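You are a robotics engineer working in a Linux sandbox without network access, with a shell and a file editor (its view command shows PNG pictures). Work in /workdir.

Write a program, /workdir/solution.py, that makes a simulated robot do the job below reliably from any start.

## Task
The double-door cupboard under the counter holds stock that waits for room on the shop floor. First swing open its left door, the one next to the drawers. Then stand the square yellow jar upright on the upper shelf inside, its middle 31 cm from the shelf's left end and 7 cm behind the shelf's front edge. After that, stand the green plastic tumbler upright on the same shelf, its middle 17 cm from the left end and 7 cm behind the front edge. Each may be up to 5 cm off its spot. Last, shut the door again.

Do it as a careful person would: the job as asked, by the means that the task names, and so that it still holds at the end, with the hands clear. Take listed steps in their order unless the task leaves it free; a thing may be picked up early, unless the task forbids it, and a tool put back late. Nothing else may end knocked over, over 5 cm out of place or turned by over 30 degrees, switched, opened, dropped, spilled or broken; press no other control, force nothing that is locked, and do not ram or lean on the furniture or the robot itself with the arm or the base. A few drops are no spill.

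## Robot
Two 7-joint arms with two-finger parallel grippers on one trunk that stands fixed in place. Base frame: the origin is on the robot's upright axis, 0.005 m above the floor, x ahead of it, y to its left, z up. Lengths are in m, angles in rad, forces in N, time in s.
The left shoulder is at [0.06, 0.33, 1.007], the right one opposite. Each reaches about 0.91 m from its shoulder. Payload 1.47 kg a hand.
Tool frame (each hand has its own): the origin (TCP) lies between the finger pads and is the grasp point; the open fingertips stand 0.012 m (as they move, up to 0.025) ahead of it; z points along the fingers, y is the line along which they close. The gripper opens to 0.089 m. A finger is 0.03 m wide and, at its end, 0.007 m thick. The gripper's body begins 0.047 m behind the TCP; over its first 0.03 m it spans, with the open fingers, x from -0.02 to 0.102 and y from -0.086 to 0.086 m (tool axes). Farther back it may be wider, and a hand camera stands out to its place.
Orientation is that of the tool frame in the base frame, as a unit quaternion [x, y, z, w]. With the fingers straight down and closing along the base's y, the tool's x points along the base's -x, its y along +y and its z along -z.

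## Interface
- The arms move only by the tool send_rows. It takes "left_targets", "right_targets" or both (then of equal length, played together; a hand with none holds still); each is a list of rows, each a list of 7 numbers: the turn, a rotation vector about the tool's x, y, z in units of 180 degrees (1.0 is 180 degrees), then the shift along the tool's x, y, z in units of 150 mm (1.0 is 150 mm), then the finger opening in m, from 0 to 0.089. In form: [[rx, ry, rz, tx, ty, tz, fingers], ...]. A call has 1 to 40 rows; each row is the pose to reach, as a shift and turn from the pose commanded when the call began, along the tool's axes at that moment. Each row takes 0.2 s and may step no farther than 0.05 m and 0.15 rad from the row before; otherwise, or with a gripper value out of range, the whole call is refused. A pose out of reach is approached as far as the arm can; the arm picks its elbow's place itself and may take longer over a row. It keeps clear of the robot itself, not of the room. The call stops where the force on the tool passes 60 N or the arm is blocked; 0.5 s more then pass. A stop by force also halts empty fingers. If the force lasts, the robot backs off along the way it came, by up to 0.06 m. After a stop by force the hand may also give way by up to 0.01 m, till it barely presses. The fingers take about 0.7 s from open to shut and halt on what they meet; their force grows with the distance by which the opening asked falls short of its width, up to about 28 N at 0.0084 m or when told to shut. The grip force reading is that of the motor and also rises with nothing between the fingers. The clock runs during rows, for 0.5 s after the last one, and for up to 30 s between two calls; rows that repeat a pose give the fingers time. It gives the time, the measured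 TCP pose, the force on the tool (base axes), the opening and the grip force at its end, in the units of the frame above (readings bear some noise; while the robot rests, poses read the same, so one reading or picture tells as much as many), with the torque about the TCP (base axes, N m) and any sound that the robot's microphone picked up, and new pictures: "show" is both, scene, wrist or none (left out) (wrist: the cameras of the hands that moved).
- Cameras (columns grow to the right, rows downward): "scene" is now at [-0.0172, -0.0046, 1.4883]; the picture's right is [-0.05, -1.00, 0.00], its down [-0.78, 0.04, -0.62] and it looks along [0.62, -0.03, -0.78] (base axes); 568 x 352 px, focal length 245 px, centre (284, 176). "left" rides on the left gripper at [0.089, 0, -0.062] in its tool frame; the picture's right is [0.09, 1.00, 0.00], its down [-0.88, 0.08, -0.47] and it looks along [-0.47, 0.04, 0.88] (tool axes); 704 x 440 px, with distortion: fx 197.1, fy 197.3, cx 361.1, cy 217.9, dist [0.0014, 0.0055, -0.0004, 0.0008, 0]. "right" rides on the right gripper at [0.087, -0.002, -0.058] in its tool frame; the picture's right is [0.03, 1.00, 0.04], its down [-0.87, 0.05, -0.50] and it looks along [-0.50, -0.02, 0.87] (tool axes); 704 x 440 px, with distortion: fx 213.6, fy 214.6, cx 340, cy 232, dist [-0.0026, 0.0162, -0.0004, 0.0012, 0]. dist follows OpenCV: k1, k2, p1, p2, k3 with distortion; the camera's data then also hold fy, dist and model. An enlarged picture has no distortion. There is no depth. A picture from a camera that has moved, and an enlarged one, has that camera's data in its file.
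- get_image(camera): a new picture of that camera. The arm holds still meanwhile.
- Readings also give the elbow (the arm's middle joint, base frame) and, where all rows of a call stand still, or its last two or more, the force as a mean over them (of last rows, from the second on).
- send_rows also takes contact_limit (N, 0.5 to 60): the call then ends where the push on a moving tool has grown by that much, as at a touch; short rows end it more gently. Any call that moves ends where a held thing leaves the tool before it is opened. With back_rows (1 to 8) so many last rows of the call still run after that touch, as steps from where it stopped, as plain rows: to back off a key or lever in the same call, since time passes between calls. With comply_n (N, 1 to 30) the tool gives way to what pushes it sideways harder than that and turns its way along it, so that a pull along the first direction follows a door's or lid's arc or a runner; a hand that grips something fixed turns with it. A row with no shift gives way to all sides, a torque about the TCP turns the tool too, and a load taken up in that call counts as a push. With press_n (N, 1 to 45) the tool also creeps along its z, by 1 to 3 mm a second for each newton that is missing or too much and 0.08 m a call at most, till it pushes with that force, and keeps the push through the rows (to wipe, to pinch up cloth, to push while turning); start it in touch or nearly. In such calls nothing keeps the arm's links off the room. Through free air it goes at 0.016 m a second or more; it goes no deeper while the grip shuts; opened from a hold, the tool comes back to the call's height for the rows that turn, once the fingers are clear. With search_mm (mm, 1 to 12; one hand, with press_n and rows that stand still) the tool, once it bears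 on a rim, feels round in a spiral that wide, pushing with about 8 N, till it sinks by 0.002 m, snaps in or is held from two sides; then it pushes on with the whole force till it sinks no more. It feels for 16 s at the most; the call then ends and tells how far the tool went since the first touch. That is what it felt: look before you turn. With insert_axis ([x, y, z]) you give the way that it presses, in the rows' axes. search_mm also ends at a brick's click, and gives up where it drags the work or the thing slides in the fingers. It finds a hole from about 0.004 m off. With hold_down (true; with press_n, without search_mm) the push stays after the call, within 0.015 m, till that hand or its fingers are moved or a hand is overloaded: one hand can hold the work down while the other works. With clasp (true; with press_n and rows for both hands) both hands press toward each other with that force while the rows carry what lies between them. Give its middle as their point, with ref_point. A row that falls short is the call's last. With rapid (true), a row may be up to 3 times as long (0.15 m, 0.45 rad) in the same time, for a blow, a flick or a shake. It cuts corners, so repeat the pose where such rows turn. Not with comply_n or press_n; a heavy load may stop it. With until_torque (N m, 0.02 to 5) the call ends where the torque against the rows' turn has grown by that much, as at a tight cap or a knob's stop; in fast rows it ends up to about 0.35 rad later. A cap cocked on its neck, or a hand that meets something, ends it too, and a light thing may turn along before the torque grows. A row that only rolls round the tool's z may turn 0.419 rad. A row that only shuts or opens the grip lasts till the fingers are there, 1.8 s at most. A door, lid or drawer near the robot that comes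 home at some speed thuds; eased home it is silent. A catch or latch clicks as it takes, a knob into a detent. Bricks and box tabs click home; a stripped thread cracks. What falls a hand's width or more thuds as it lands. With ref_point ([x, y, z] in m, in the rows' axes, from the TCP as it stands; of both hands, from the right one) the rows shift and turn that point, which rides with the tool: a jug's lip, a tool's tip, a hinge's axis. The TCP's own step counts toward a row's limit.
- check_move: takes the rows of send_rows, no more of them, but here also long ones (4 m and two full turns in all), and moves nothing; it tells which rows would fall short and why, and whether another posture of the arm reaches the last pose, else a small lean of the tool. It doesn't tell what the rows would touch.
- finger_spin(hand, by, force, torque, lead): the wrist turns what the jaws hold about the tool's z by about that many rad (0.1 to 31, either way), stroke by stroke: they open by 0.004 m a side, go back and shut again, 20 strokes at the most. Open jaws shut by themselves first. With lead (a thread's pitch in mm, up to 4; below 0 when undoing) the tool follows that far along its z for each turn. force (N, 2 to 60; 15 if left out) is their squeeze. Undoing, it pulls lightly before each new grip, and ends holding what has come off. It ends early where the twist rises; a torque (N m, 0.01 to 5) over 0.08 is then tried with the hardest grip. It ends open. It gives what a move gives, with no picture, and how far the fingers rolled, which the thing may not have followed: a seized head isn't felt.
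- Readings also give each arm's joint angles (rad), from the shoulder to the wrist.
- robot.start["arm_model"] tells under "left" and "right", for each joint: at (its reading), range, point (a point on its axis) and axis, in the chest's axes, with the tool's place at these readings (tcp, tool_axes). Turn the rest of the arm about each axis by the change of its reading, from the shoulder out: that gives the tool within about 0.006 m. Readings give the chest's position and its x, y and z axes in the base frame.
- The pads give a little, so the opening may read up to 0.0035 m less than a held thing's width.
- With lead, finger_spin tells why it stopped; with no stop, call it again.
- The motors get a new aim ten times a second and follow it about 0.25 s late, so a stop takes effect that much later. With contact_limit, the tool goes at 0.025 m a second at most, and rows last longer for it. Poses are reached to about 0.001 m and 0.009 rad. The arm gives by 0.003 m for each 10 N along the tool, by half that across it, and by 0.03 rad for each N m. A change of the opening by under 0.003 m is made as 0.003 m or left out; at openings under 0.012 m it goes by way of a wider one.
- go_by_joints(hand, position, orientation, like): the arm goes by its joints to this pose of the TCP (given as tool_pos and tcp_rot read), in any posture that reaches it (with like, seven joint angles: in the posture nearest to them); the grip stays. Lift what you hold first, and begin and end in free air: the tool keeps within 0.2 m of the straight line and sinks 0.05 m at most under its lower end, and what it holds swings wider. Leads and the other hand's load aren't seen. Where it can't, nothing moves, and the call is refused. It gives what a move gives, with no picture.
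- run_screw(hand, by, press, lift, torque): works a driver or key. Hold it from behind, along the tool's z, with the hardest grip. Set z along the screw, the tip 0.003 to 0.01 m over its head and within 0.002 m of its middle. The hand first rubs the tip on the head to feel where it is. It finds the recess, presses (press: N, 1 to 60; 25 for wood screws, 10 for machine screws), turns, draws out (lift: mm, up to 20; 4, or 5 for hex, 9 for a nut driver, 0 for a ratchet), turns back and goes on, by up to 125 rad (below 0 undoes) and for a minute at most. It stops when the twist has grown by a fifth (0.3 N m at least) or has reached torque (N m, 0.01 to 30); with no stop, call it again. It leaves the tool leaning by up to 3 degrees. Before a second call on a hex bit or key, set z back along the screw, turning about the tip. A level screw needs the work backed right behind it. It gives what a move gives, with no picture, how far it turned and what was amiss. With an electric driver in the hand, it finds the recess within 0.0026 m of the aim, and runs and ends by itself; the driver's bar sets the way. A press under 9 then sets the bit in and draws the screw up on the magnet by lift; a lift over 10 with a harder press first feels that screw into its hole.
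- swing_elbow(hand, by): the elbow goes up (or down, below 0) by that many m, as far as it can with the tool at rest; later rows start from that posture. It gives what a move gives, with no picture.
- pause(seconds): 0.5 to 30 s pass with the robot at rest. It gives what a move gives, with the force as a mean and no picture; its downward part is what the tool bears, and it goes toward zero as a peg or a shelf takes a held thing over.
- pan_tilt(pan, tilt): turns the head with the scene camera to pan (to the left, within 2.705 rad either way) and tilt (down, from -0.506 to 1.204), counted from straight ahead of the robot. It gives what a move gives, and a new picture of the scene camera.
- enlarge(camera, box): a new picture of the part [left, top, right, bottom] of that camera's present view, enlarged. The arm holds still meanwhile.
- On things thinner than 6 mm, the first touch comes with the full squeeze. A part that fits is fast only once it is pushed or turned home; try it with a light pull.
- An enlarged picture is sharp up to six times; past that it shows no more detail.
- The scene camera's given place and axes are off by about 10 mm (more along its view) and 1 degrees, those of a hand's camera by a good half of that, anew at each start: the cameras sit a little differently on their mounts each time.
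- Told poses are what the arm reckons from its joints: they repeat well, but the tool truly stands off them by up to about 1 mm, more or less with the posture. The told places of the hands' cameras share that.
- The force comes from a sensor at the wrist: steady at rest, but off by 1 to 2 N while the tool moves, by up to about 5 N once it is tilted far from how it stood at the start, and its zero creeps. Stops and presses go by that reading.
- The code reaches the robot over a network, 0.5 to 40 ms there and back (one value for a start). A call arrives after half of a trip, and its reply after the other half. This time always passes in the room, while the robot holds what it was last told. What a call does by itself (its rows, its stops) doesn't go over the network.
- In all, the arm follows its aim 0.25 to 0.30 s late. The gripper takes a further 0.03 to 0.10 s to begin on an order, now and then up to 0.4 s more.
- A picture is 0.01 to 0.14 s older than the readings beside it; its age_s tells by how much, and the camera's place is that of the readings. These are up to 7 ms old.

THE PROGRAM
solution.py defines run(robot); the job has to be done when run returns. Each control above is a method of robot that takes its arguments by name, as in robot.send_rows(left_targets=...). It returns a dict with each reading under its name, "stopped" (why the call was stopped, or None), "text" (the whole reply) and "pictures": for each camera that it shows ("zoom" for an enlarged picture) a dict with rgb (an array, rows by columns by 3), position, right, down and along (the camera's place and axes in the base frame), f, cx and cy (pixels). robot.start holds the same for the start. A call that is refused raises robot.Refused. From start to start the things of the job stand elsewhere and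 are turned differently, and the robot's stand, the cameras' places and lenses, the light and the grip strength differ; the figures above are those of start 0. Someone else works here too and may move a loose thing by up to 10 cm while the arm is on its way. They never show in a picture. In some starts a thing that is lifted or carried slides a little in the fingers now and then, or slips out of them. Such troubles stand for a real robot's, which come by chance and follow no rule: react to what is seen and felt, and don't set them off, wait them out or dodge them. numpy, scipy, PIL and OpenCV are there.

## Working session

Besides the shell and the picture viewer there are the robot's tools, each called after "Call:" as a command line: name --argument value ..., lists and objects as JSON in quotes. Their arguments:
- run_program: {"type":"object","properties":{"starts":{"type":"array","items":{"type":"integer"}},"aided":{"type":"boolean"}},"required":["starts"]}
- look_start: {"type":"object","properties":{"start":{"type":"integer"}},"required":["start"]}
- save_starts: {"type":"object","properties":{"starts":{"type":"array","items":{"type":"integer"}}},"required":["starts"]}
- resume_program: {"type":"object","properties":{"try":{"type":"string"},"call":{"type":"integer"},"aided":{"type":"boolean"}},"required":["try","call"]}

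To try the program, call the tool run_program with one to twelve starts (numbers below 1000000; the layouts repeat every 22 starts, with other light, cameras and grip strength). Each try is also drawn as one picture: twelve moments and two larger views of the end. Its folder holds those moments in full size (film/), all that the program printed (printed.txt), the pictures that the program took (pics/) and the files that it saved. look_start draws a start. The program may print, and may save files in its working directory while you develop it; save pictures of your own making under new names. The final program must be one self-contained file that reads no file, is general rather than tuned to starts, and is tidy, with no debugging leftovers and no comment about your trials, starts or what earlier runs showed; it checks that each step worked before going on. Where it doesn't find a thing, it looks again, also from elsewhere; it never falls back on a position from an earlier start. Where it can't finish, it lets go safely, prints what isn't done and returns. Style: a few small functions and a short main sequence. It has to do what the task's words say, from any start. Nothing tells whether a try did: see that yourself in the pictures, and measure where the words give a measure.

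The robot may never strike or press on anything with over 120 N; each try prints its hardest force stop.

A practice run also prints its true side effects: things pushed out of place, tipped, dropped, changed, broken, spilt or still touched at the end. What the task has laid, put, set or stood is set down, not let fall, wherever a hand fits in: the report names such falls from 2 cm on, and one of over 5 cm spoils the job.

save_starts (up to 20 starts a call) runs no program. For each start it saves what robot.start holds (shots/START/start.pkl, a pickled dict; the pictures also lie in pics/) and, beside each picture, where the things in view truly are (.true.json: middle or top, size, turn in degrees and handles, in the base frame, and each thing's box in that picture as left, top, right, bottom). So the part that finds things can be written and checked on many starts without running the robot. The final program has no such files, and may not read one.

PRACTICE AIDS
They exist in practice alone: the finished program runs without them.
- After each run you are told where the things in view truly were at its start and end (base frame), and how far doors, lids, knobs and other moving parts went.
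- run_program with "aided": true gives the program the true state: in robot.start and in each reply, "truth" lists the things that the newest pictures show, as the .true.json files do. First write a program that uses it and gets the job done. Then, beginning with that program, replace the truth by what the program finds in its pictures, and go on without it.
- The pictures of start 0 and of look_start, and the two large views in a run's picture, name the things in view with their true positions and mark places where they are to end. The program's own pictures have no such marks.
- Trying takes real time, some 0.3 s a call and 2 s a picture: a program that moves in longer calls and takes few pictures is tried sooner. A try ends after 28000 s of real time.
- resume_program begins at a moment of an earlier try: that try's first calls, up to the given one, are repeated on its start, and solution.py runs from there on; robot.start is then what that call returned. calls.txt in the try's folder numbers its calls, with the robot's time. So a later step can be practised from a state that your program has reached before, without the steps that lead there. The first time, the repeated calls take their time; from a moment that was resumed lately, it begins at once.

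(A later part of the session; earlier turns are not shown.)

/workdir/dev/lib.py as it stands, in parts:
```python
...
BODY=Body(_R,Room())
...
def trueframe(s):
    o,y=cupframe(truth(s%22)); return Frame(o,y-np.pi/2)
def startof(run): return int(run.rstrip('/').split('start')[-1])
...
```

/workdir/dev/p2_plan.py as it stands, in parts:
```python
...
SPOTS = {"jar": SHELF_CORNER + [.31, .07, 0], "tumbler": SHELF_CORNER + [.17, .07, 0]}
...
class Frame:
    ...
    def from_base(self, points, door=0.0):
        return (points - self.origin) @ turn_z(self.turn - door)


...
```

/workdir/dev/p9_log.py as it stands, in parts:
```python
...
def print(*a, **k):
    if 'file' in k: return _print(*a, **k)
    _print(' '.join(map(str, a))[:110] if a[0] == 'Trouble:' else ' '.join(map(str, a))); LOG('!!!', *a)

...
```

View /workdir/runs/011_start13/film.png

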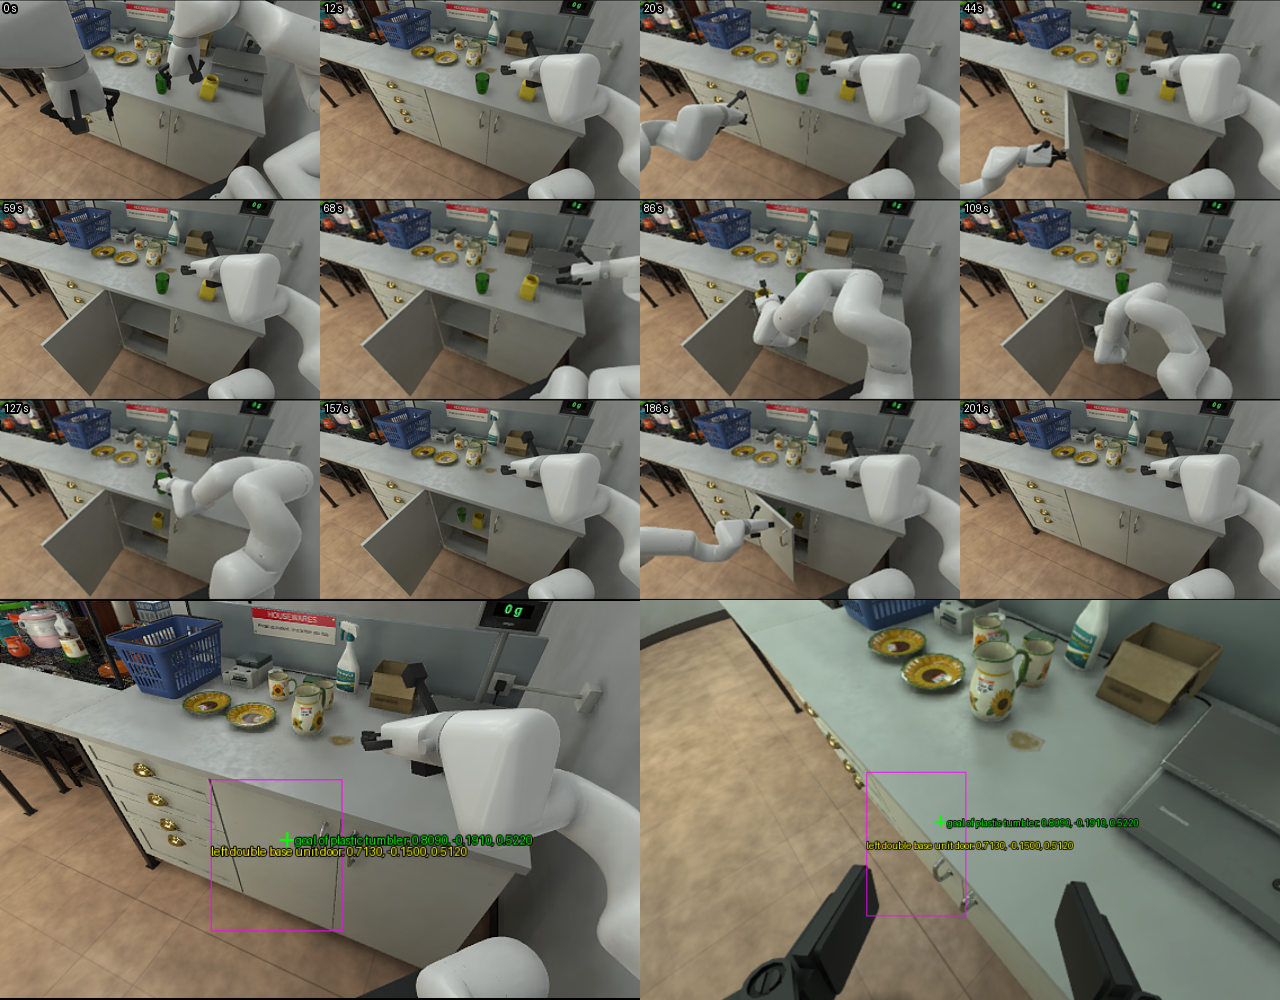

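Call:
run_program --starts '[17,18,19,20,21,12,7,8,1,0]' --aided true

```text
start 17: the program ran to its end; ended at 206 s after 126 calls; force stops 0; side effects: none; picture: runs/012_start17/film.png
truly, at the start (base frame, m): left double base unit door middle [0.597, -0.266, 0.501], turned to 0.0 degrees (shut 0.0, open 108.0); square jar middle [0.427, -0.482, 0.949], turned -115.0 degrees; plastic tumbler middle [0.741, -0.162, 0.942], turned -62.0 degrees
truly, at the end (base frame, m): left double base unit door middle [0.597, -0.266, 0.501], turned to -0.0 degrees (shut 0.0, open 108.0); square jar middle [0.585, -0.409, 0.569], turned 132.0 degrees; top double base unit shelf top [0.633, -0.629, 0.511], turned -136.0 degrees; plastic tumbler middle [0.686, -0.314, 0.562], turned -137.0 degrees
truly, parts that move: left double base unit door turns from 0 (shut) to 108 (open) degrees: 0 at the start, 0 to 90.1 on the way, -0 at the end; right double base unit door turns from 0 (shut) to 108 (open) degrees: 0 at the start, 0 to 0 on the way, 0 at the end; shop scale tare button slides from 0 (shut) to 2 (open) mm: -0 at the start, -0 to -0 on the way, -0 at the end; top drawer slides from 0 (shut) to 475 (open) mm: 0 at the start, 0 to 0 on the way, 0 at the end

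start 18: the program ran to its end; ended at 366 s after 297 calls; force stops 0; side effects: green cup tipped; picture: runs/012_start18/film.png
truly, at the start (base frame, m): left double base unit door middle [0.58, 0.161, 0.513], turned to 0.0 degrees (shut 0.0, open 108.0); square jar middle [0.714, -0.235, 0.963], turned 165.0 degrees; plastic tumbler middle [0.785, 0.022, 0.961], turned 86.0 degrees
truly, at the end (base frame, m): left double base unit door middle [0.388, 0.279, 0.513], turned to 60.2 degrees (shut 0.0, open 108.0); square jar middle [0.668, 0.046, 0.583], turned 178.0 degrees; top double base unit shelf top [0.852, -0.083, 0.522], turned -94.0 degrees; plastic tumbler middle [0.737, 0.231, 0.935], turned 173.0 degrees
truly, parts that move: left double base unit door turns from 0 (shut) to 108 (open) degrees: 0 at the start, 0 to 60.2 on the way, 60.2 at the end; right double base unit door turns from 0 (shut) to 108 (open) degrees: 0 at the start, 0 to 0 on the way, 0 at the end; shop scale tare button slides from 0 (shut) to 2 (open) mm: -0 at the start, -0 to -0 on the way, -0 at the end
Trouble: there is no clear way for the left arm
Trouble: there is no clear way for the left arm
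Trouble: stopped (right hand): the held thing left the tool; the commanded pose is now the measured one
Trouble: the tumbler is not to be seen
Trouble: the tumbler is not to be seen
Trouble: the tumbler is not to be seen
Trouble: the tumbler is not to be seen
Trouble: the tumbler is not to be seen
Not done: stand the tumbler on the shelf; shut the door

start 19: the program ran to its end; ended at 202 s after 121 calls; force stops 0; side effects: none; picture: runs/012_start19/film.png
truly, at the start (base frame, m): left double base unit door middle [0.694, -0.066, 0.51], turned to 0.0 degrees (shut 0.0, open 108.0); square jar middle [0.785, -0.395, 0.955], turned -41.0 degrees; plastic tumbler middle [0.828, 0.065, 0.956], turned 87.0 degrees
truly, at the end (base frame, m): left double base unit door middle [0.694, -0.066, 0.51], turned to -0.0 degrees (shut 0.0, open 108.0); square jar middle [0.794, -0.167, 0.575], turned -82.0 degrees; plastic tumbler middle [0.789, -0.024, 0.576], turned 52.0 degrees
truly, parts that move: left double base unit door turns from 0 (shut) to 108 (open) degrees: 0 at the start, 0 to 89.8 on the way, -0 at the end; right double base unit door turns from 0 (shut) to 108 (open) degrees: 0 at the start, 0 to 0 on the way, 0 at the end; shop scale tare button slides from 0 (shut) to 2 (open) mm: -0 at the start, -0 to -0 on the way, -0 at the end

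start 20: the program ran to its end; ended at 192 s after 116 calls; force stops 0; side effects: none; picture: runs/012_start20/film.png
truly, at the start (base frame, m): left double base unit door middle [0.618, 0.377, 0.511], turned to 0.0 degrees (shut 0.0, open 108.0); square jar middle [0.813, 0.112, 0.958], turned -124.0 degrees; plastic tumbler middle [0.915, 0.259, 0.957], turned -99.0 degrees
truly, at the end (base frame, m): left double base unit door middle [0.618, 0.377, 0.511], turned to -0.0 degrees (shut 0.0, open 108.0); square jar middle [0.723, 0.278, 0.578], turned -88.0 degrees; top double base unit shelf top [0.921, 0.174, 0.521], turned -86.0 degrees; plastic tumbler middle [0.713, 0.417, 0.577], turned -84.0 degrees
truly, parts that move: left double base unit door turns from 0 (shut) to 108 (open) degrees: 0 at the start, 0 to 69.2 on the way, -0 at the end; right double base unit door turns from 0 (shut) to 108 (open) degrees: 0 at the start, 0 to 0 on the way, 0 at the end; shop scale tare button slides from 0 (shut) to 2 (open) mm: -0 at the start, -0 to -0 on the way, -0 at the end

start 21: the program ran to its end; ended at 195 s after 116 calls; force stops 0; side effects: none; picture: runs/012_start21/film.png
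truly, at the start (base frame, m): left double base unit door middle [0.628, 0.192, 0.507], turned to 0.0 degrees (shut 0.0, open 108.0); square jar middle [0.86, -0.032, 0.957], turned 93.0 degrees; plastic tumbler middle [0.766, 0.389, 0.955], turned -26.0 degrees
truly, at the end (base frame, m): left double base unit door middle [0.628, 0.192, 0.507], turned to -0.0 degrees (shut 0.0, open 108.0); square jar middle [0.724, 0.083, 0.577], turned 78.0 degrees; top double base unit shelf top [0.917, -0.032, 0.517], turned -90.0 degrees; plastic tumbler middle [0.725, 0.224, 0.575], turned -27.0 degrees
truly, parts that move: left double base unit door turns from 0 (shut) to 108 (open) degrees: 0 at the start, 0 to 75.3 on the way, -0 at the end; right double base unit door turns from 0 (shut) to 108 (open) degrees: 0 at the start, 0 to 0 on the way, 0 at the end; shop scale tare button slides from 0 (shut) to 2 (open) mm: -0 at the start, -0 to -0 on the way, -0 at the end; top drawer slides from 0 (shut) to 475 (open) mm: 0 at the start, 0 to 0 on the way, 0 at the end

start 12: the program ran to its end; ended at 219 s after 123 calls; force stops 0; side effects: none; picture: runs/012_start12/film.png
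truly, at the start (base frame, m): left double base unit door middle [0.54, -0.459, 0.519], turned to 0.0 degrees (shut 0.0, open 108.0); square jar middle [0.507, -0.808, 0.965], turned 130.0 degrees; plastic tumbler middle [0.663, -0.679, 0.96], turned 22.0 degrees
truly, at the end (base frame, m): left double base unit door middle [0.54, -0.459, 0.519], turned to 0.0 degrees (shut 0.0, open 108.0); square jar middle [0.546, -0.602, 0.585], turned 128.0 degrees; top double base unit shelf top [0.621, -0.815, 0.528], turned -129.0 degrees
truly, parts that move: left double base unit door turns from 0 (shut) to 108 (open) degrees: 0 at the start, 0 to 90.7 on the way, 0 at the end; right double base unit door turns from 0 (shut) to 108 (open) degrees: 0 at the start, 0 to 0 on the way, 0 at the end; shop scale tare button slides from 0 (shut) to 2 (open) mm: -0 at the start, -0 to -0 on the way, -0 at the end

start 7: the program ran to its end; ended at 197 s after 120 calls; force stops 0; side effects: none; picture: runs/012_start7/film.png
truly, at the start (base frame, m): left double base unit door middle [0.663, 0.183, 0.51], turned to 0.0 degrees (shut 0.0, open 108.0); square jar middle [0.843, -0.2, 0.956], turned -96.0 degrees; plastic tumbler middle [0.673, 0.318, 0.958], turned 32.0 degrees
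truly, at the end (base frame, m): left double base unit door middle [0.663, 0.183, 0.51], turned to -0.0 degrees (shut 0.0, open 108.0); square jar middle [0.754, 0.075, 0.576], turned -87.0 degrees; top double base unit shelf top [0.946, -0.048, 0.519], turned -91.0 degrees; plastic tumbler middle [0.76, 0.214, 0.578], turned 27.0 degrees
truly, parts that move: left double base unit door turns from 0 (shut) to 108 (open) degrees: 0 at the start, 0 to 89.8 on the way, -0 at the end; right double base unit door turns from 0 (shut) to 108 (open) degrees: 0 at the start, 0 to 0 on the way, 0 at the end; shop scale tare button slides from 0 (shut) to 2 (open) mm: -0 at the start, -0 to -0 on the way, -0 at the end

start 8: the program ran to its end; ended at 226 s after 141 calls; force stops 0; side effects: none; picture: runs/012_start8/film.png
truly, at the start (base frame, m): left double base unit door middle [0.625, -0.239, 0.506], turned to 0.0 degrees (shut 0.0, open 108.0); square jar middle [0.655, -0.555, 0.951], turned -73.0 degrees; plastic tumbler middle [0.767, -0.202, 0.946], turned -100.0 degrees
truly, at the end (base frame, m): left double base unit door middle [0.625, -0.239, 0.506], turned to -0.0 degrees (shut 0.0, open 108.0); square jar middle [0.623, -0.382, 0.571], turned -43.0 degrees; top double base unit shelf top [0.686, -0.6, 0.515], turned -133.0 degrees; plastic tumbler middle [0.718, -0.278, 0.566], turned -167.0 degrees
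truly, parts that move: left double base unit door turns from 0 (shut) to 108 (open) degrees: 0 at the start, 0 to 89.6 on the way, -0 at the end; right double base unit door turns from 0 (shut) to 108 (open) degrees: 0 at the start, 0 to 0 on the way, 0 at the end; shop scale tare button slides from 0 (shut) to 2 (open) mm: -0 at the start, -0 to -0 on the way, -0 at the end
Trouble: the jar is no longer where it was

start 1: the program ran to its end; ended at 200 s after 120 calls; force stops 0; side effects: none; picture: runs/012_start1/film.png
truly, at the start (base frame, m): left double base unit door middle [0.564, -0.063, 0.516], turned to 0.0 degrees (shut 0.0, open 108.0); square jar middle [0.673, -0.348, 0.964], turned -33.0 degrees; plastic tumbler middle [0.706, -0.002, 0.963], turned -82.0 degrees
truly, at the end (base frame, m): left double base unit door middle [0.564, -0.063, 0.516], turned to -0.0 degrees (shut 0.0, open 108.0); square jar middle [0.573, -0.208, 0.584], turned -40.0 degrees; plastic tumbler middle [0.659, -0.095, 0.583], turned -157.0 degrees; shop scale tare button middle [0.418, -0.683, 0.969], slid to -0.0 (shut 0.0, open 0.002)
truly, parts that move: left double base unit door turns from 0 (shut) to 108 (open) degrees: 0 at the start, 0 to 90.4 on the way, -0 at the end; shop scale tare button slides from 0 (shut) to 2 (open) mm: -0 at the start, -0 to -0 on the way, -0 at the end; right double base unit door turns from 0 (shut) to 108 (open) degrees: 0 at the start, 0 to 0 on the way, 0 at the end

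start 0: the program ran to its end; ended at 237 s after 145 calls; force stops 0; side effects: none; picture: runs/012_start0/film.png
truly, at the start (base frame, m): left double base unit door middle [0.615, -0.09, 0.506], turned to 0.0 degrees (shut 0.0, open 108.0); square jar middle [0.698, -0.315, 0.954], turned -97.0 degrees; plastic tumbler middle [0.695, 0.005, 0.948], turned -4.0 degrees
truly, at the end (base frame, m): left double base unit door middle [0.615, -0.09, 0.506], turned to -0.0 degrees (shut 0.0, open 108.0); square jar middle [0.703, -0.203, 0.574], turned 176.0 degrees; plastic tumbler middle [0.714, -0.064, 0.568], turned -31.0 degrees
truly, parts that move: left double base unit door turns from 0 (shut) to 108 (open) degrees: 0 at the start, 0 to 73.2 on the way, -0 at the end; right double base unit door turns from 0 (shut) to 108 (open) degrees: 0 at the start, 0 to 0 on the way, 0 at the end; shop scale tare button slides from 0 (shut) to 2 (open) mm: -0 at the start, -0 to -0 on the way, -0 at the end
Trouble: the handle is not where it seemed to be
Trouble: there is no clear way for the left arm
```

```bash
cd /workdir/dev && cat > summ.py <<'E'
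from lib import *
import re
for r in sorted(glob.glob('/workdir/runs/%s_*'%sys.argv[1]),key=startof):
    L=open(r+'/log.txt').read().splitlines(); T=trueframe(startof(r)); out='%3d(%2d)'%(startof(r),startof(r)%22)
    txt='\n'.join(L)
    for k,n in (('s','jar'),('p','tumbler')):
        m=re.findall(r' %s (\[[^]]*\]) t(\d+)'%k,txt)
        if m: out+=' %s %s t%s/%d'%(n[0],np.int32(np.round((T.from_base(np.array(eval(m[-1][0])))-SPOTS[n])*1000))[:2],m[-1][1],max(int(a[1]) for a in m))
    F={}
    for l in L:
        m=re.match(r'\d+ [\d.]+ (\S+) .* F (\[[^]]*\])',l)
        if m: k='pull' if 'pull' in m[1] else 'push' if 'push' in m[1] else 'else'; F[k]=max(F.get(k,0),int(np.linalg.norm(eval(m[2]))))
    q=[float(a) for a in re.findall(r'fit_thing.* q([\d.]+)\n +locate \(\S+ \(',txt)]
    print(out,F,'minq',min(q,default=0),'dq',max(map(float,re.findall(r'dq ([\d.]+)',txt))),'door',' '.join(a+'>'+b for a,b in re.findall(r'door_angle (\d+)\S+ -> (\d+|None)',txt)[1:]),'pan',txt.count('pan_tilt'))
    for l in L:
        if l.startswith('!!!'): print('       ',l[4:150])
E
python3 summ.py 011; python3 summ.py 012
```

```text
 13(13) j [-1  1] t0/0 t [1 0] t0/0 {'else': 8, 'pull': 22, 'push': 0} minq 0.84 dq 0.1 door 90>90 90>90 0>0 pan 0
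 14(14) j [0 2] t0/5 t [2 0] t0/1 {'else': 1, 'pull': 33, 'push': 1} minq 0.97 dq 0.07 door 90>89 90>89 0>0 pan 0
 15(15) j [1 1] t0/4 t [2 2] t0/1 {'else': 4, 'pull': 24, 'push': 0} minq 0.86 dq 0.65 door 90>89 90>89 0>0 pan 0
 16(16) j [-1  0] t0/0 t [0 2] t0/1 {'else': 3, 'pull': 13, 'push': 2} minq 0.83 dq 0.12 door 90>89 90>89 0>0 pan 0
  0( 0) j [1 0] t0/0 t [1 2] t0/0 {'else': 4, 'pull': 18, 'push': 3} minq 0.91 dq 0.38 door 0>0 58>58 72>73 72>73 0>0 pan 0
        Trouble: the handle is not where it seemed to be
        Trouble: there is no clear way for the left arm
  1( 1) j [1 3] t0/3 t [-1 -1] t0/0 {'else': 6, 'pull': 9, 'push': 1} minq 0.91 dq 0.08 door 90>90 90>90 0>0 pan 0
  7( 7) j [-1 -1] t0/0 t [0 2] t0/1 {'else': 5, 'pull': 7, 'push': 1} minq 0.96 dq 0.16 door 90>89 90>89 0>0 pan 0
  8( 8) j [0 0] t0/0 t [-1 -1] t0/1 {'else': 6, 'pull': 33, 'push': 1} minq 0.53 dq 0.18 door 90>87 90>87 0>0 pan 0
        Trouble: the jar is no longer where it was
 12(12) j [0 0] t0/1 t [1 1] t0/2 {'else': 4, 'pull': 13, 'push': 1} minq 0.93 dq 0.13 door 54>54 90>91 90>91 0>0 pan 0
 17(17) j [1 0] t0/0 t [2 1] t0/1 {'else': 4, 'pull': 12, 'push': 0} minq 0.81 dq 0.37 door 90>89 90>89 0>0 pan 0
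 18(18) j [2 1] t0/3 t [-48  57] t87/87 {'else': 6, 'pull': 29, 'push': 0} minq 0.62 dq 0.16 door 47>47 59>60 pan 40
        Trouble: there is no clear way for the left arm
        Trouble: there is no clear way for the left arm
        Trouble: stopped (right hand): the held thing left the tool; the commanded pose is now the measured one
        Trouble: the tumbler is not to be seen
        Trouble: the tumbler is not to be seen
        Trouble: the tumbler is not to be seen
        Trouble: the tumbler is not to be seen
        Trouble: the tumbler is not to be seen
        Not done: stand the tumbler on the shelf; shut the door
 19(19) j [ 0 -1] t0/1 t [-3  3] t0/2 {'else': 7, 'pull': 14, 'push': 1} minq 0.94 dq 0.14 door 90>90 90>90 0>0 pan 0
 20(20) j [-1  3] t0/0 t [0 3] t0/1 {'else': 4, 'pull': 21, 'push': 1} minq 0.84 dq 0.12 door 69>69 69>69 0>0 pan 0
 21(21) j [2 1] t0/1 t [1 2] t0/1 {'else': 2, 'pull': 25, 'push': 0} minq 0.75 dq 0.09 door 75>75 75>75 0>0 pan 0
```

```bash
cd /workdir/dev && cat > lg.sh <<'E'
sed 's/q \[[^]]*\]//; s/stopped in row.*as much as[^{]*/TOUCH /; s/{.stop[^}]*}//; s/np.float64//g; s/array//' /workdir/runs/$1/log.txt | grep -v "get_image" | cut -c1-${2:-190}
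E
sh lg.sh 012_start18 260 | grep -B22 -A5 "!!! Trouble: stopped" | sed 's/ s \[.*\] t0 p/ p/'; sh lg.sh 012_start18 | grep -B3 -A1 "no clear way" | cut -c1-130;  sh lg.sh 012_start0 | grep -B7 "!!!" | cut -c1-130
```

```text
    follow ('left', ('tumbler',), 0.3, None, 0.13) 0.3s
    follow ('left', ('tumbler',), 0.3, None, None) 0.2s
    follow ('left', ('tumbler',), 0.3, None, None) 0.2s
    follow ('left', ('tumbler',), 0.3, None, 1.01) 0.2s
88 149.2 stow/pick_up/set_fingers r [0.4243, -0.33, 1.1903]  F [0.0, -0.2, -0.1] o 0.0887 0.0    door 60.2 p [0.785, 0.022, 0.961] t0
    route ('right', 2) 0.2s
89 151.5 stow/pick_up/travel/go r [0.6317, -0.0915, 1.0973]  F [0.0, -0.2, 0.1] o 0.0887 0.0  dq 0.10   door 60.2 p [0.785, 0.022, 0.961] t0
90 152.6 stow/pick_up/travel/go r [0.6785, -0.0298, 1.0704]  F [-0.2, -0.3, 0.4] o 0.0887 0.0  dq 0.02   door 60.2 p [0.785, 0.022, 0.961] t0
    fit_thing tumbler [0.784 0.022 0.902] q0.95
    locate ('tumbler', (([0.784, 0.022, 0.902]), (0.077), (0.118), (-9.4))) 0.2s
    follow ('right', ('tumbler',), 0.62, None, 0.15) 0.1s
92 154.6 stow/pick_up/trace/glide r [0.7534, 0.0061, 1.0499]  F [0.1, -0.2, -0.2] o 0.0887 0.1    door 60.2 p [0.785, 0.022, 0.961] t0
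    fit_thing tumbler [0.82  0.043 0.522] q0.45
    fit_thing tumbler [0.784 0.021 0.902] q1.00
    locate ('tumbler', (([0.784, 0.021, 0.902]), (0.0768), (0.1178), (-20.4))) 0.3s
    follow ('right', ('tumbler',), 0.62, None, 0.15) 0.1s
94 158.8 stow/pick_up/trace/glide r [0.7541, 0.0073, 0.9872]  F [0.0, -0.2, 0.1] o 0.0887 0.1    door 60.2 p [0.785, 0.022, 0.961] t0
95 160.8 stow/pick_up/trace/glide r [0.7772, 0.0183, 0.9884]  F [-0.1, -0.2, 0.3] o 0.0887 0.0    door 60.2 p [0.785, 0.022, 0.961] t0
97 162.6 stow/pick_up/set_fingers r [0.777, 0.0183, 0.9885]  F [-0.1, -0.3, 0.0] o 0.0725 27.8    door 60.2 p [0.785, 0.022, 0.961] t0
98 164.6 stow/pick_up/trace/glide r [0.7772, 0.0173, 1.0494]  F [-0.1, -0.3, -0.5] o 0.0725 27.9    door 60.2 p [0.785, 0.021, 1.022] t0
    route ('right', 5) 0.2s
99 166.2 stow/put_down/travel/go r [0.5816, 0.1596, 1.0448]  F [1.1, -2.3, -1.3] o 0.0 19.9  dq 0.12 stopped (right hand): the held thing left the tool; the commanded pose is n  door 60.2 p [0.724, 0.231, 0.936] t86
!!! Trouble: stopped (right hand): the held thing left the tool; the commanded pose is now the measured one
    route ('right', 2) 0.1s
100 168.5 clear_hands/travel/go r [0.4805, -0.2084, 1.1582]  F [0.0, 0.0, 0.0] o 0.0 20.4  dq 0.01   door 60.2 p [0.734, 0.231, 0.935] t86
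101 169.7 clear_hands/travel/go r [0.4236, -0.3301, 1.1902]  F [-0.3, -0.1, 0.0] o 0.0 20.3  dq 0.01   door 60.2 p [0.736, 0.231, 0.935] t87
102 171.3 clear_hands/set_fingers r [0.424, -0.3303, 1.1901]  F [-0.2, -0.2, -0.1] o 0.0887 0.0    door 60.2 p [0.737, 0.231, 0.935] t87
    fit_thing tumbler [0.738 0.26  0.902] q0.31
    follow ('left', (), 0.48, None, 0.01) 0.0s
    follow ('left', (), 0.48, None, 0.09) 0.0s
    route ('left', None) 3.2s
!!! Trouble: there is no clear way for the left arm
    route ('right', 1) 0.0s
--
    follow ('left', (), 0.48, None, 0.04) 0.0s
    follow ('left', (), 0.48, None, 0.01) 0.0s
    route ('left', None) 2.5s
!!! Trouble: there is no clear way for the left arm
    route ('right', 1) 0.0s
15 18.0 open_door/pull_door/set_fingers l [0.4247, 0.33, 1.1907]  F [-0.3, -0.3, -1.5] o 0.0451 0.1    door 0.0 s [0.698, -0.315, 
    route ('left', 3) 0.2s
16 20.2 open_door/pull_door/travel/go l [0.5078, 0.0206, 0.9718]  F [0.0, 0.0, -0.5] o 0.0451 0.1  dq 0.03   door 0.0 s [0.698, -0
17 22.1 open_door/pull_door/travel/go l [0.5001, -0.2069, 0.7912]  F [0.1, -0.1, -0.1] o 0.0451 0.1  dq 0.04   door 0.0 s [0.698, 
18 22.9 open_door/pull_door/travel/go l [0.4951, -0.2249, 0.775]  F [-0.5, 0.3, -0.7] o 0.0451 0.0  dq 0.01   door 0.0 s [0.698, -
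    refine_cupboard (True, Frame(origin=([0.621, 0.133, 0.895]), turn=(-1.6367492111072424)), [-0.0054, 0.006, -0.0016, 0.0075, -0
    follow ('left', ('handle',), 0.5, 72, None) 0.3s
!!! Trouble: the handle is not where it seemed to be
--
    follow ('left', (), 0.48, None, 0.0) 0.0s
    follow ('left', (), 0.48, None, 0.0) 0.0s
    follow ('left', (), 0.48, None, 0.0) 0.0s
    follow ('left', (), 0.48, None, 0.12) 0.0s
    follow ('left', (), 0.48, None, 0.0) 0.0s
    follow ('left', (), 0.48, None, 0.0) 0.0s
    route ('left', None) 1.9s
!!! Trouble: there is no clear way for the left arm
```

View /workdir/runs/012_start18/film.png

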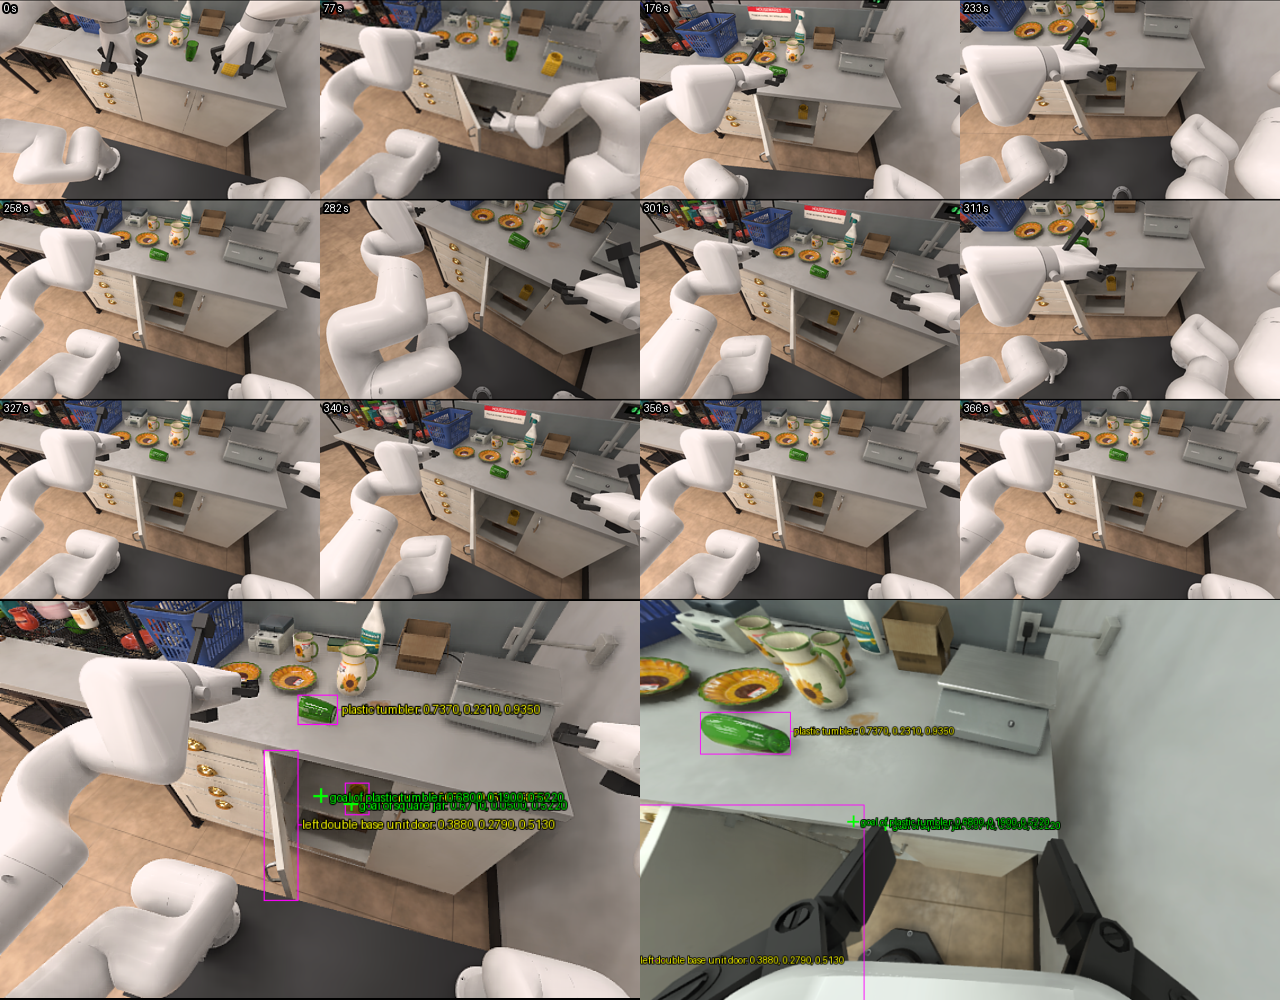

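```bash
cd /workdir/dev && python3 -c "
from lib import *
print(BODY.arms['right'].low,BODY.arms['right'].high,BODY.arms['left'].low)"; grep -h "dq 0.[2-9]" ../runs/01[12]_*/log.txt | cut -c1-170; head -c 600 ../runs/012_start18/calls.txt; echo; sh lg.sh 012_start18 | grep "follow.*handle\|!!!\|door_angle" | head -50 | cut -c5-70 | paste - - -; sh lg.sh 012_start0 | grep "follow.*handle\|!!!\|door_angle" | cut -c5-70 | paste - - -; sh lg.sh 012_start8 | grep -B9 -A12 '!!!' | grep -v follow
```

```text
[-3.054 -2.025 -3.054 -0.052 -3.054 -1.658 -3.054] [3.054 2.059 3.054 3.159 3.054 3.107 3.054] [-3.054 -2.025 -3.054 -0.052 -3.054 -1.658 -3.054]
58 78.7 stow/pick_up/trace/go r [0.6589, -0.2765, 1.0237] q [-1.83, -1.46, 1.42, 1.54, 0.46, 1.2, 1.2] F [-0.8, 0.3, -0.6] o 0.0888 0.1  dq 0.27   door 89.6 s [0.662, -0.
93 140.6 stow/put_down/travel/go r [0.6963, 0.0766, 1.0373] q [1.06, 0.58, -0.52, 1.74, 0.32, -0.21, 0.03] F [0.1, 0.8, -1.5] o 0.076 27.9  dq 0.45   door 89.6 s [0.677, 
94 142.1 stow/put_down/travel/go r [0.6562, 0.1375, 0.9762] q [1.32, 0.79, -0.7, 1.72, 0.48, -0.25, 0.13] F [-0.2, 0.9, -1.8] o 0.076 27.7  dq 0.65   door 89.6 s [0.677, 
71 103.8 stow/pick_up/travel/go r [0.5699, -0.4084, 1.1523] q [1.47, -0.93, -1.38, 1.67, 0.0, 1.27, -1.09] F [-1.5, -1.6, 1.2] o 0.0889 0.0  dq 0.31   door 73.2 s [0.698,
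75 108.8 stow/pick_up/trace/go r [0.6949, -0.3423, 1.0457] q [2.09, -1.39, -1.46, 1.22, -0.37, 1.36, -1.28] F [-1.8, -1.3, 1.3] o 0.0889 0.1  dq 0.32   door 73.2 s [0.698
78 112.7 stow/pick_up/trace/go r [0.697, -0.326, 1.0247] q [2.1, -1.41, -1.48, 1.27, -0.39, 1.31, -1.28] F [-1.8, -1.2, 1.2] o 0.0889 0.0  dq 0.38   door 73.2 s [0.698, -
80 116.8 stow/pick_up/trace/go r [0.6974, -0.3257, 0.9748] q [2.09, -1.57, -1.43, 1.31, -0.55, 1.3, -1.27] F [-1.7, -1.1, 0.8] o 0.0889 0.0  dq 0.25   door 73.2 s [0.698,
84 121.2 stow/pick_up/trace/go r [0.6971, -0.3252, 1.0451] q [2.13, -1.47, -1.37, 1.23, -0.49, 1.37, -1.21] F [-1.6, -1.1, -1.8] o 0.0836 27.8  dq 0.26   door 73.2 s [0.6
51 68.0 stow/pick_up/travel/go r [0.3781, -0.4601, 1.1518] q [0.36, -1.13, -0.74, 2.4, -0.07, 1.07, -0.76] F [0.4, 0.1, -0.3] o 0.0887 0.0  dq 0.20   door 90.0 s [0.427, 
52 69.7 stow/pick_up/travel/go r [0.3765, -0.5884, 1.056] q [0.87, -1.33, -1.36, 1.88, -0.16, 1.53, -1.42] F [0.2, 0.2, 0.0] o 0.0887 0.1  dq 0.26   door 90.0 s [0.427, -
55 72.9 stow/pick_up/trace/go r [0.4167, -0.5046, 1.0383] q [0.87, -1.32, -1.34, 2.15, -0.16, 1.27, -1.36] F [0.3, 0.5, -0.1] o 0.0887 0.0  dq 0.37   door 90.0 s [0.427, 
58 76.6 stow/pick_up/trace/go r [0.4237, -0.4906, 1.0181] q [0.89, -1.42, -1.36, 2.21, -0.26, 1.22, -1.31] F [0.3, 0.1, 0.1] o 0.0887 0.0  dq 0.28   door 90.0 s [0.427, -
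60 80.6 stow/pick_up/trace/go r [0.4235, -0.4907, 0.9681] q [0.9, -1.52, -1.45, 2.24, -0.4, 1.21, -1.31] F [0.4, 0.3, 0.2] o 0.0887 0.0  dq 0.21   door 90.0 s [0.427, -0.
64 85.3 stow/pick_up/trace/go r [0.4227, -0.4905, 1.0385] q [0.92, -1.46, -1.3, 2.18, -0.3, 1.26, -1.23] F [0.7, 0.2, -3.8] o 0.0802 27.7  dq 0.20   door 90.0 s [0.427, -
1 3.5 s go_by_joints
2 7.0 s go_by_joints
3 8.0 s go_by_joints
4 8.0 s get_image
5 8.1 s get_image
6 8.1 s get_image
7 12.1 s get_image
8 12.1 s get_image
9 12.2 s get_image
10 14.2 s get_image
11 14.3 s get_image
12 14.3 s get_image
13 15.9 s go_by_joints
14 16.6 s go_by_joints
15 16.7 s get_image
16 20.8 s send_rows
17 22.8 s go_by_joints
18 24.7 s go_by_joints
19 24.7 s get_image
20 27.0 s send_rows
21 28.0 s go_by_joints
22 31.8 s send_rows
23 33.2 s send_rows
24 34.8 s send_rows
25 36.4 s send_rows
26 38.0 s send_rows
27 39.5 s send_rows
28 41.1 s send_rows
29 42.7 s send_rows
30 44.5 s s
door_angle 0.0 -> 0.0	follow ('right', ('handle',), 0.5, 59, None) 1.2s	follow ('left', ('handle',), 0.5, 59, None) 1.3s
follow ('right', ('handle',), 0.5, 47, None) 1.2s	follow ('left', ('handle',), 0.5, 47, 0.95) 1.3s	follow ('left', ('handle',), 0.5, 47, 0.94) 0.1s
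Trouble: there is no clear way for the left arm	Trouble: there is no clear way for the left arm	door_angle 47.6 -> 47.5
follow ('right', ('door', 'handle'), 0.7, 59, 0.1) 0.3s	follow ('left', ('door', 'handle'), 0.7, 59, 0.42) 0.3s	door_angle 59.5 -> 60.0
Trouble: stopped (right hand): the held thing left the tool; the c	Trouble: the tumbler is not to be seen	Trouble: the tumbler is not to be seen
Trouble: the tumbler is not to be seen	Trouble: the tumbler is not to be seen	Trouble: the tumbler is not to be seen
Not done: stand the tumbler on the shelf; shut the door		
door_angle 0.0 -> 0.0	follow ('right', ('handle',), 0.5, 72, None) 1.6s	follow ('left', ('handle',), 0.5, 72, 0.74) 0.8s
follow ('left', ('handle',), 0.5, 72, None) 0.3s	Trouble: the handle is not where it seemed to be	door_angle 0.0 -> 0.0
follow ('right', ('handle',), 0.5, 72, None) 1.5s	follow ('left', ('handle',), 0.5, 72, None) 1.0s	follow ('right', ('handle',), 0.5, 58, None) 0.7s
follow ('left', ('handle',), 0.5, 58, 0.46) 0.7s	follow ('left', ('handle',), 0.5, 58, 0.46) 0.3s	Trouble: there is no clear way for the left arm
door_angle 58.0 -> 58.0	follow ('right', ('door', 'handle'), 0.7, 72, 0.38) 0.3s	follow ('left', ('door', 'handle'), 0.7, 72, 0.43) 0.3s
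door_angle 72.0 -> 73.5	door_angle 72.0 -> 73.5	follow ('right', ('door', 'handle'), 0.7, 2, 0.5) 0.6s
follow ('left', ('door', 'handle'), 0.7, 2, 0.16) 0.6s	door_angle 0.0 -> 0.0	
    locate ('jar', (([ 0.654, -0.553,  0.895]), (0.0768), (0.112), (-71.9))) 1.4s
    locate ('tumbler', None) 0.4s
53 72.7 stow/pick_up/trace/glide r [0.6472, -0.5315, 1.0366]  F [-0.3, 0.2, 0.0] o 0.0887 0.1    door 89.5 s [0.68, -0.505, 0.951] t0 p [0.767, -0.202, 0.946] t0
    fit_thing jar [ 0.684 -0.516  0.895] q0.60
    fit_thing jar [ 0.734 -0.46   0.515] q0.43
    fit_thing jar [ 0.66  -0.483  0.515] q0.53
    locate ('jar', (([ 0.684, -0.516,  0.895]), (0.0768), (0.112), (17.8))) 1.5s
    locate ('tumbler', None) 0.2s
!!! Trouble: the jar is no longer where it was
    route ('right', 3) 0.2s
55 76.5 clear_hands/travel/go r [0.641, -0.4691, 1.1276]  F [-0.1, 0.2, 0.0] o 0.0887 0.0  dq 0.04   door 89.5 s [0.68, -0.505, 0.951] t0 p [0.767, -0.202, 0.946] t0
56 78.1 clear_hands/travel/go r [0.5108, -0.3728, 1.1762]  F [0.0, -0.4, 0.1] o 0.0887 0.0  dq 0.02   door 89.5 s [0.68, -0.505, 0.951] t0 p [0.767, -0.202, 0.946] t0
57 79.3 clear_hands/travel/go r [0.4234, -0.3295, 1.1908]  F [-0.2, -0.2, 0.3] o 0.0887 0.1  dq 0.01   door 89.5 s [0.68, -0.505, 0.951] t0 p [0.767, -0.202, 0.946] t0
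    fit_thing jar [ 0.677 -0.502  0.895] q0.98
    locate ('jar', (([ 0.677, -0.502,  0.895]), (0.0763), (0.111), (-74.8))) 1.5s
    fit_thing tumbler [ 0.766 -0.201  0.895] q0.97
    locate ('tumbler', (([ 0.766, -0.201,  0.895]), (0.0853), (0.1008), (1.7))) 0.7s
```

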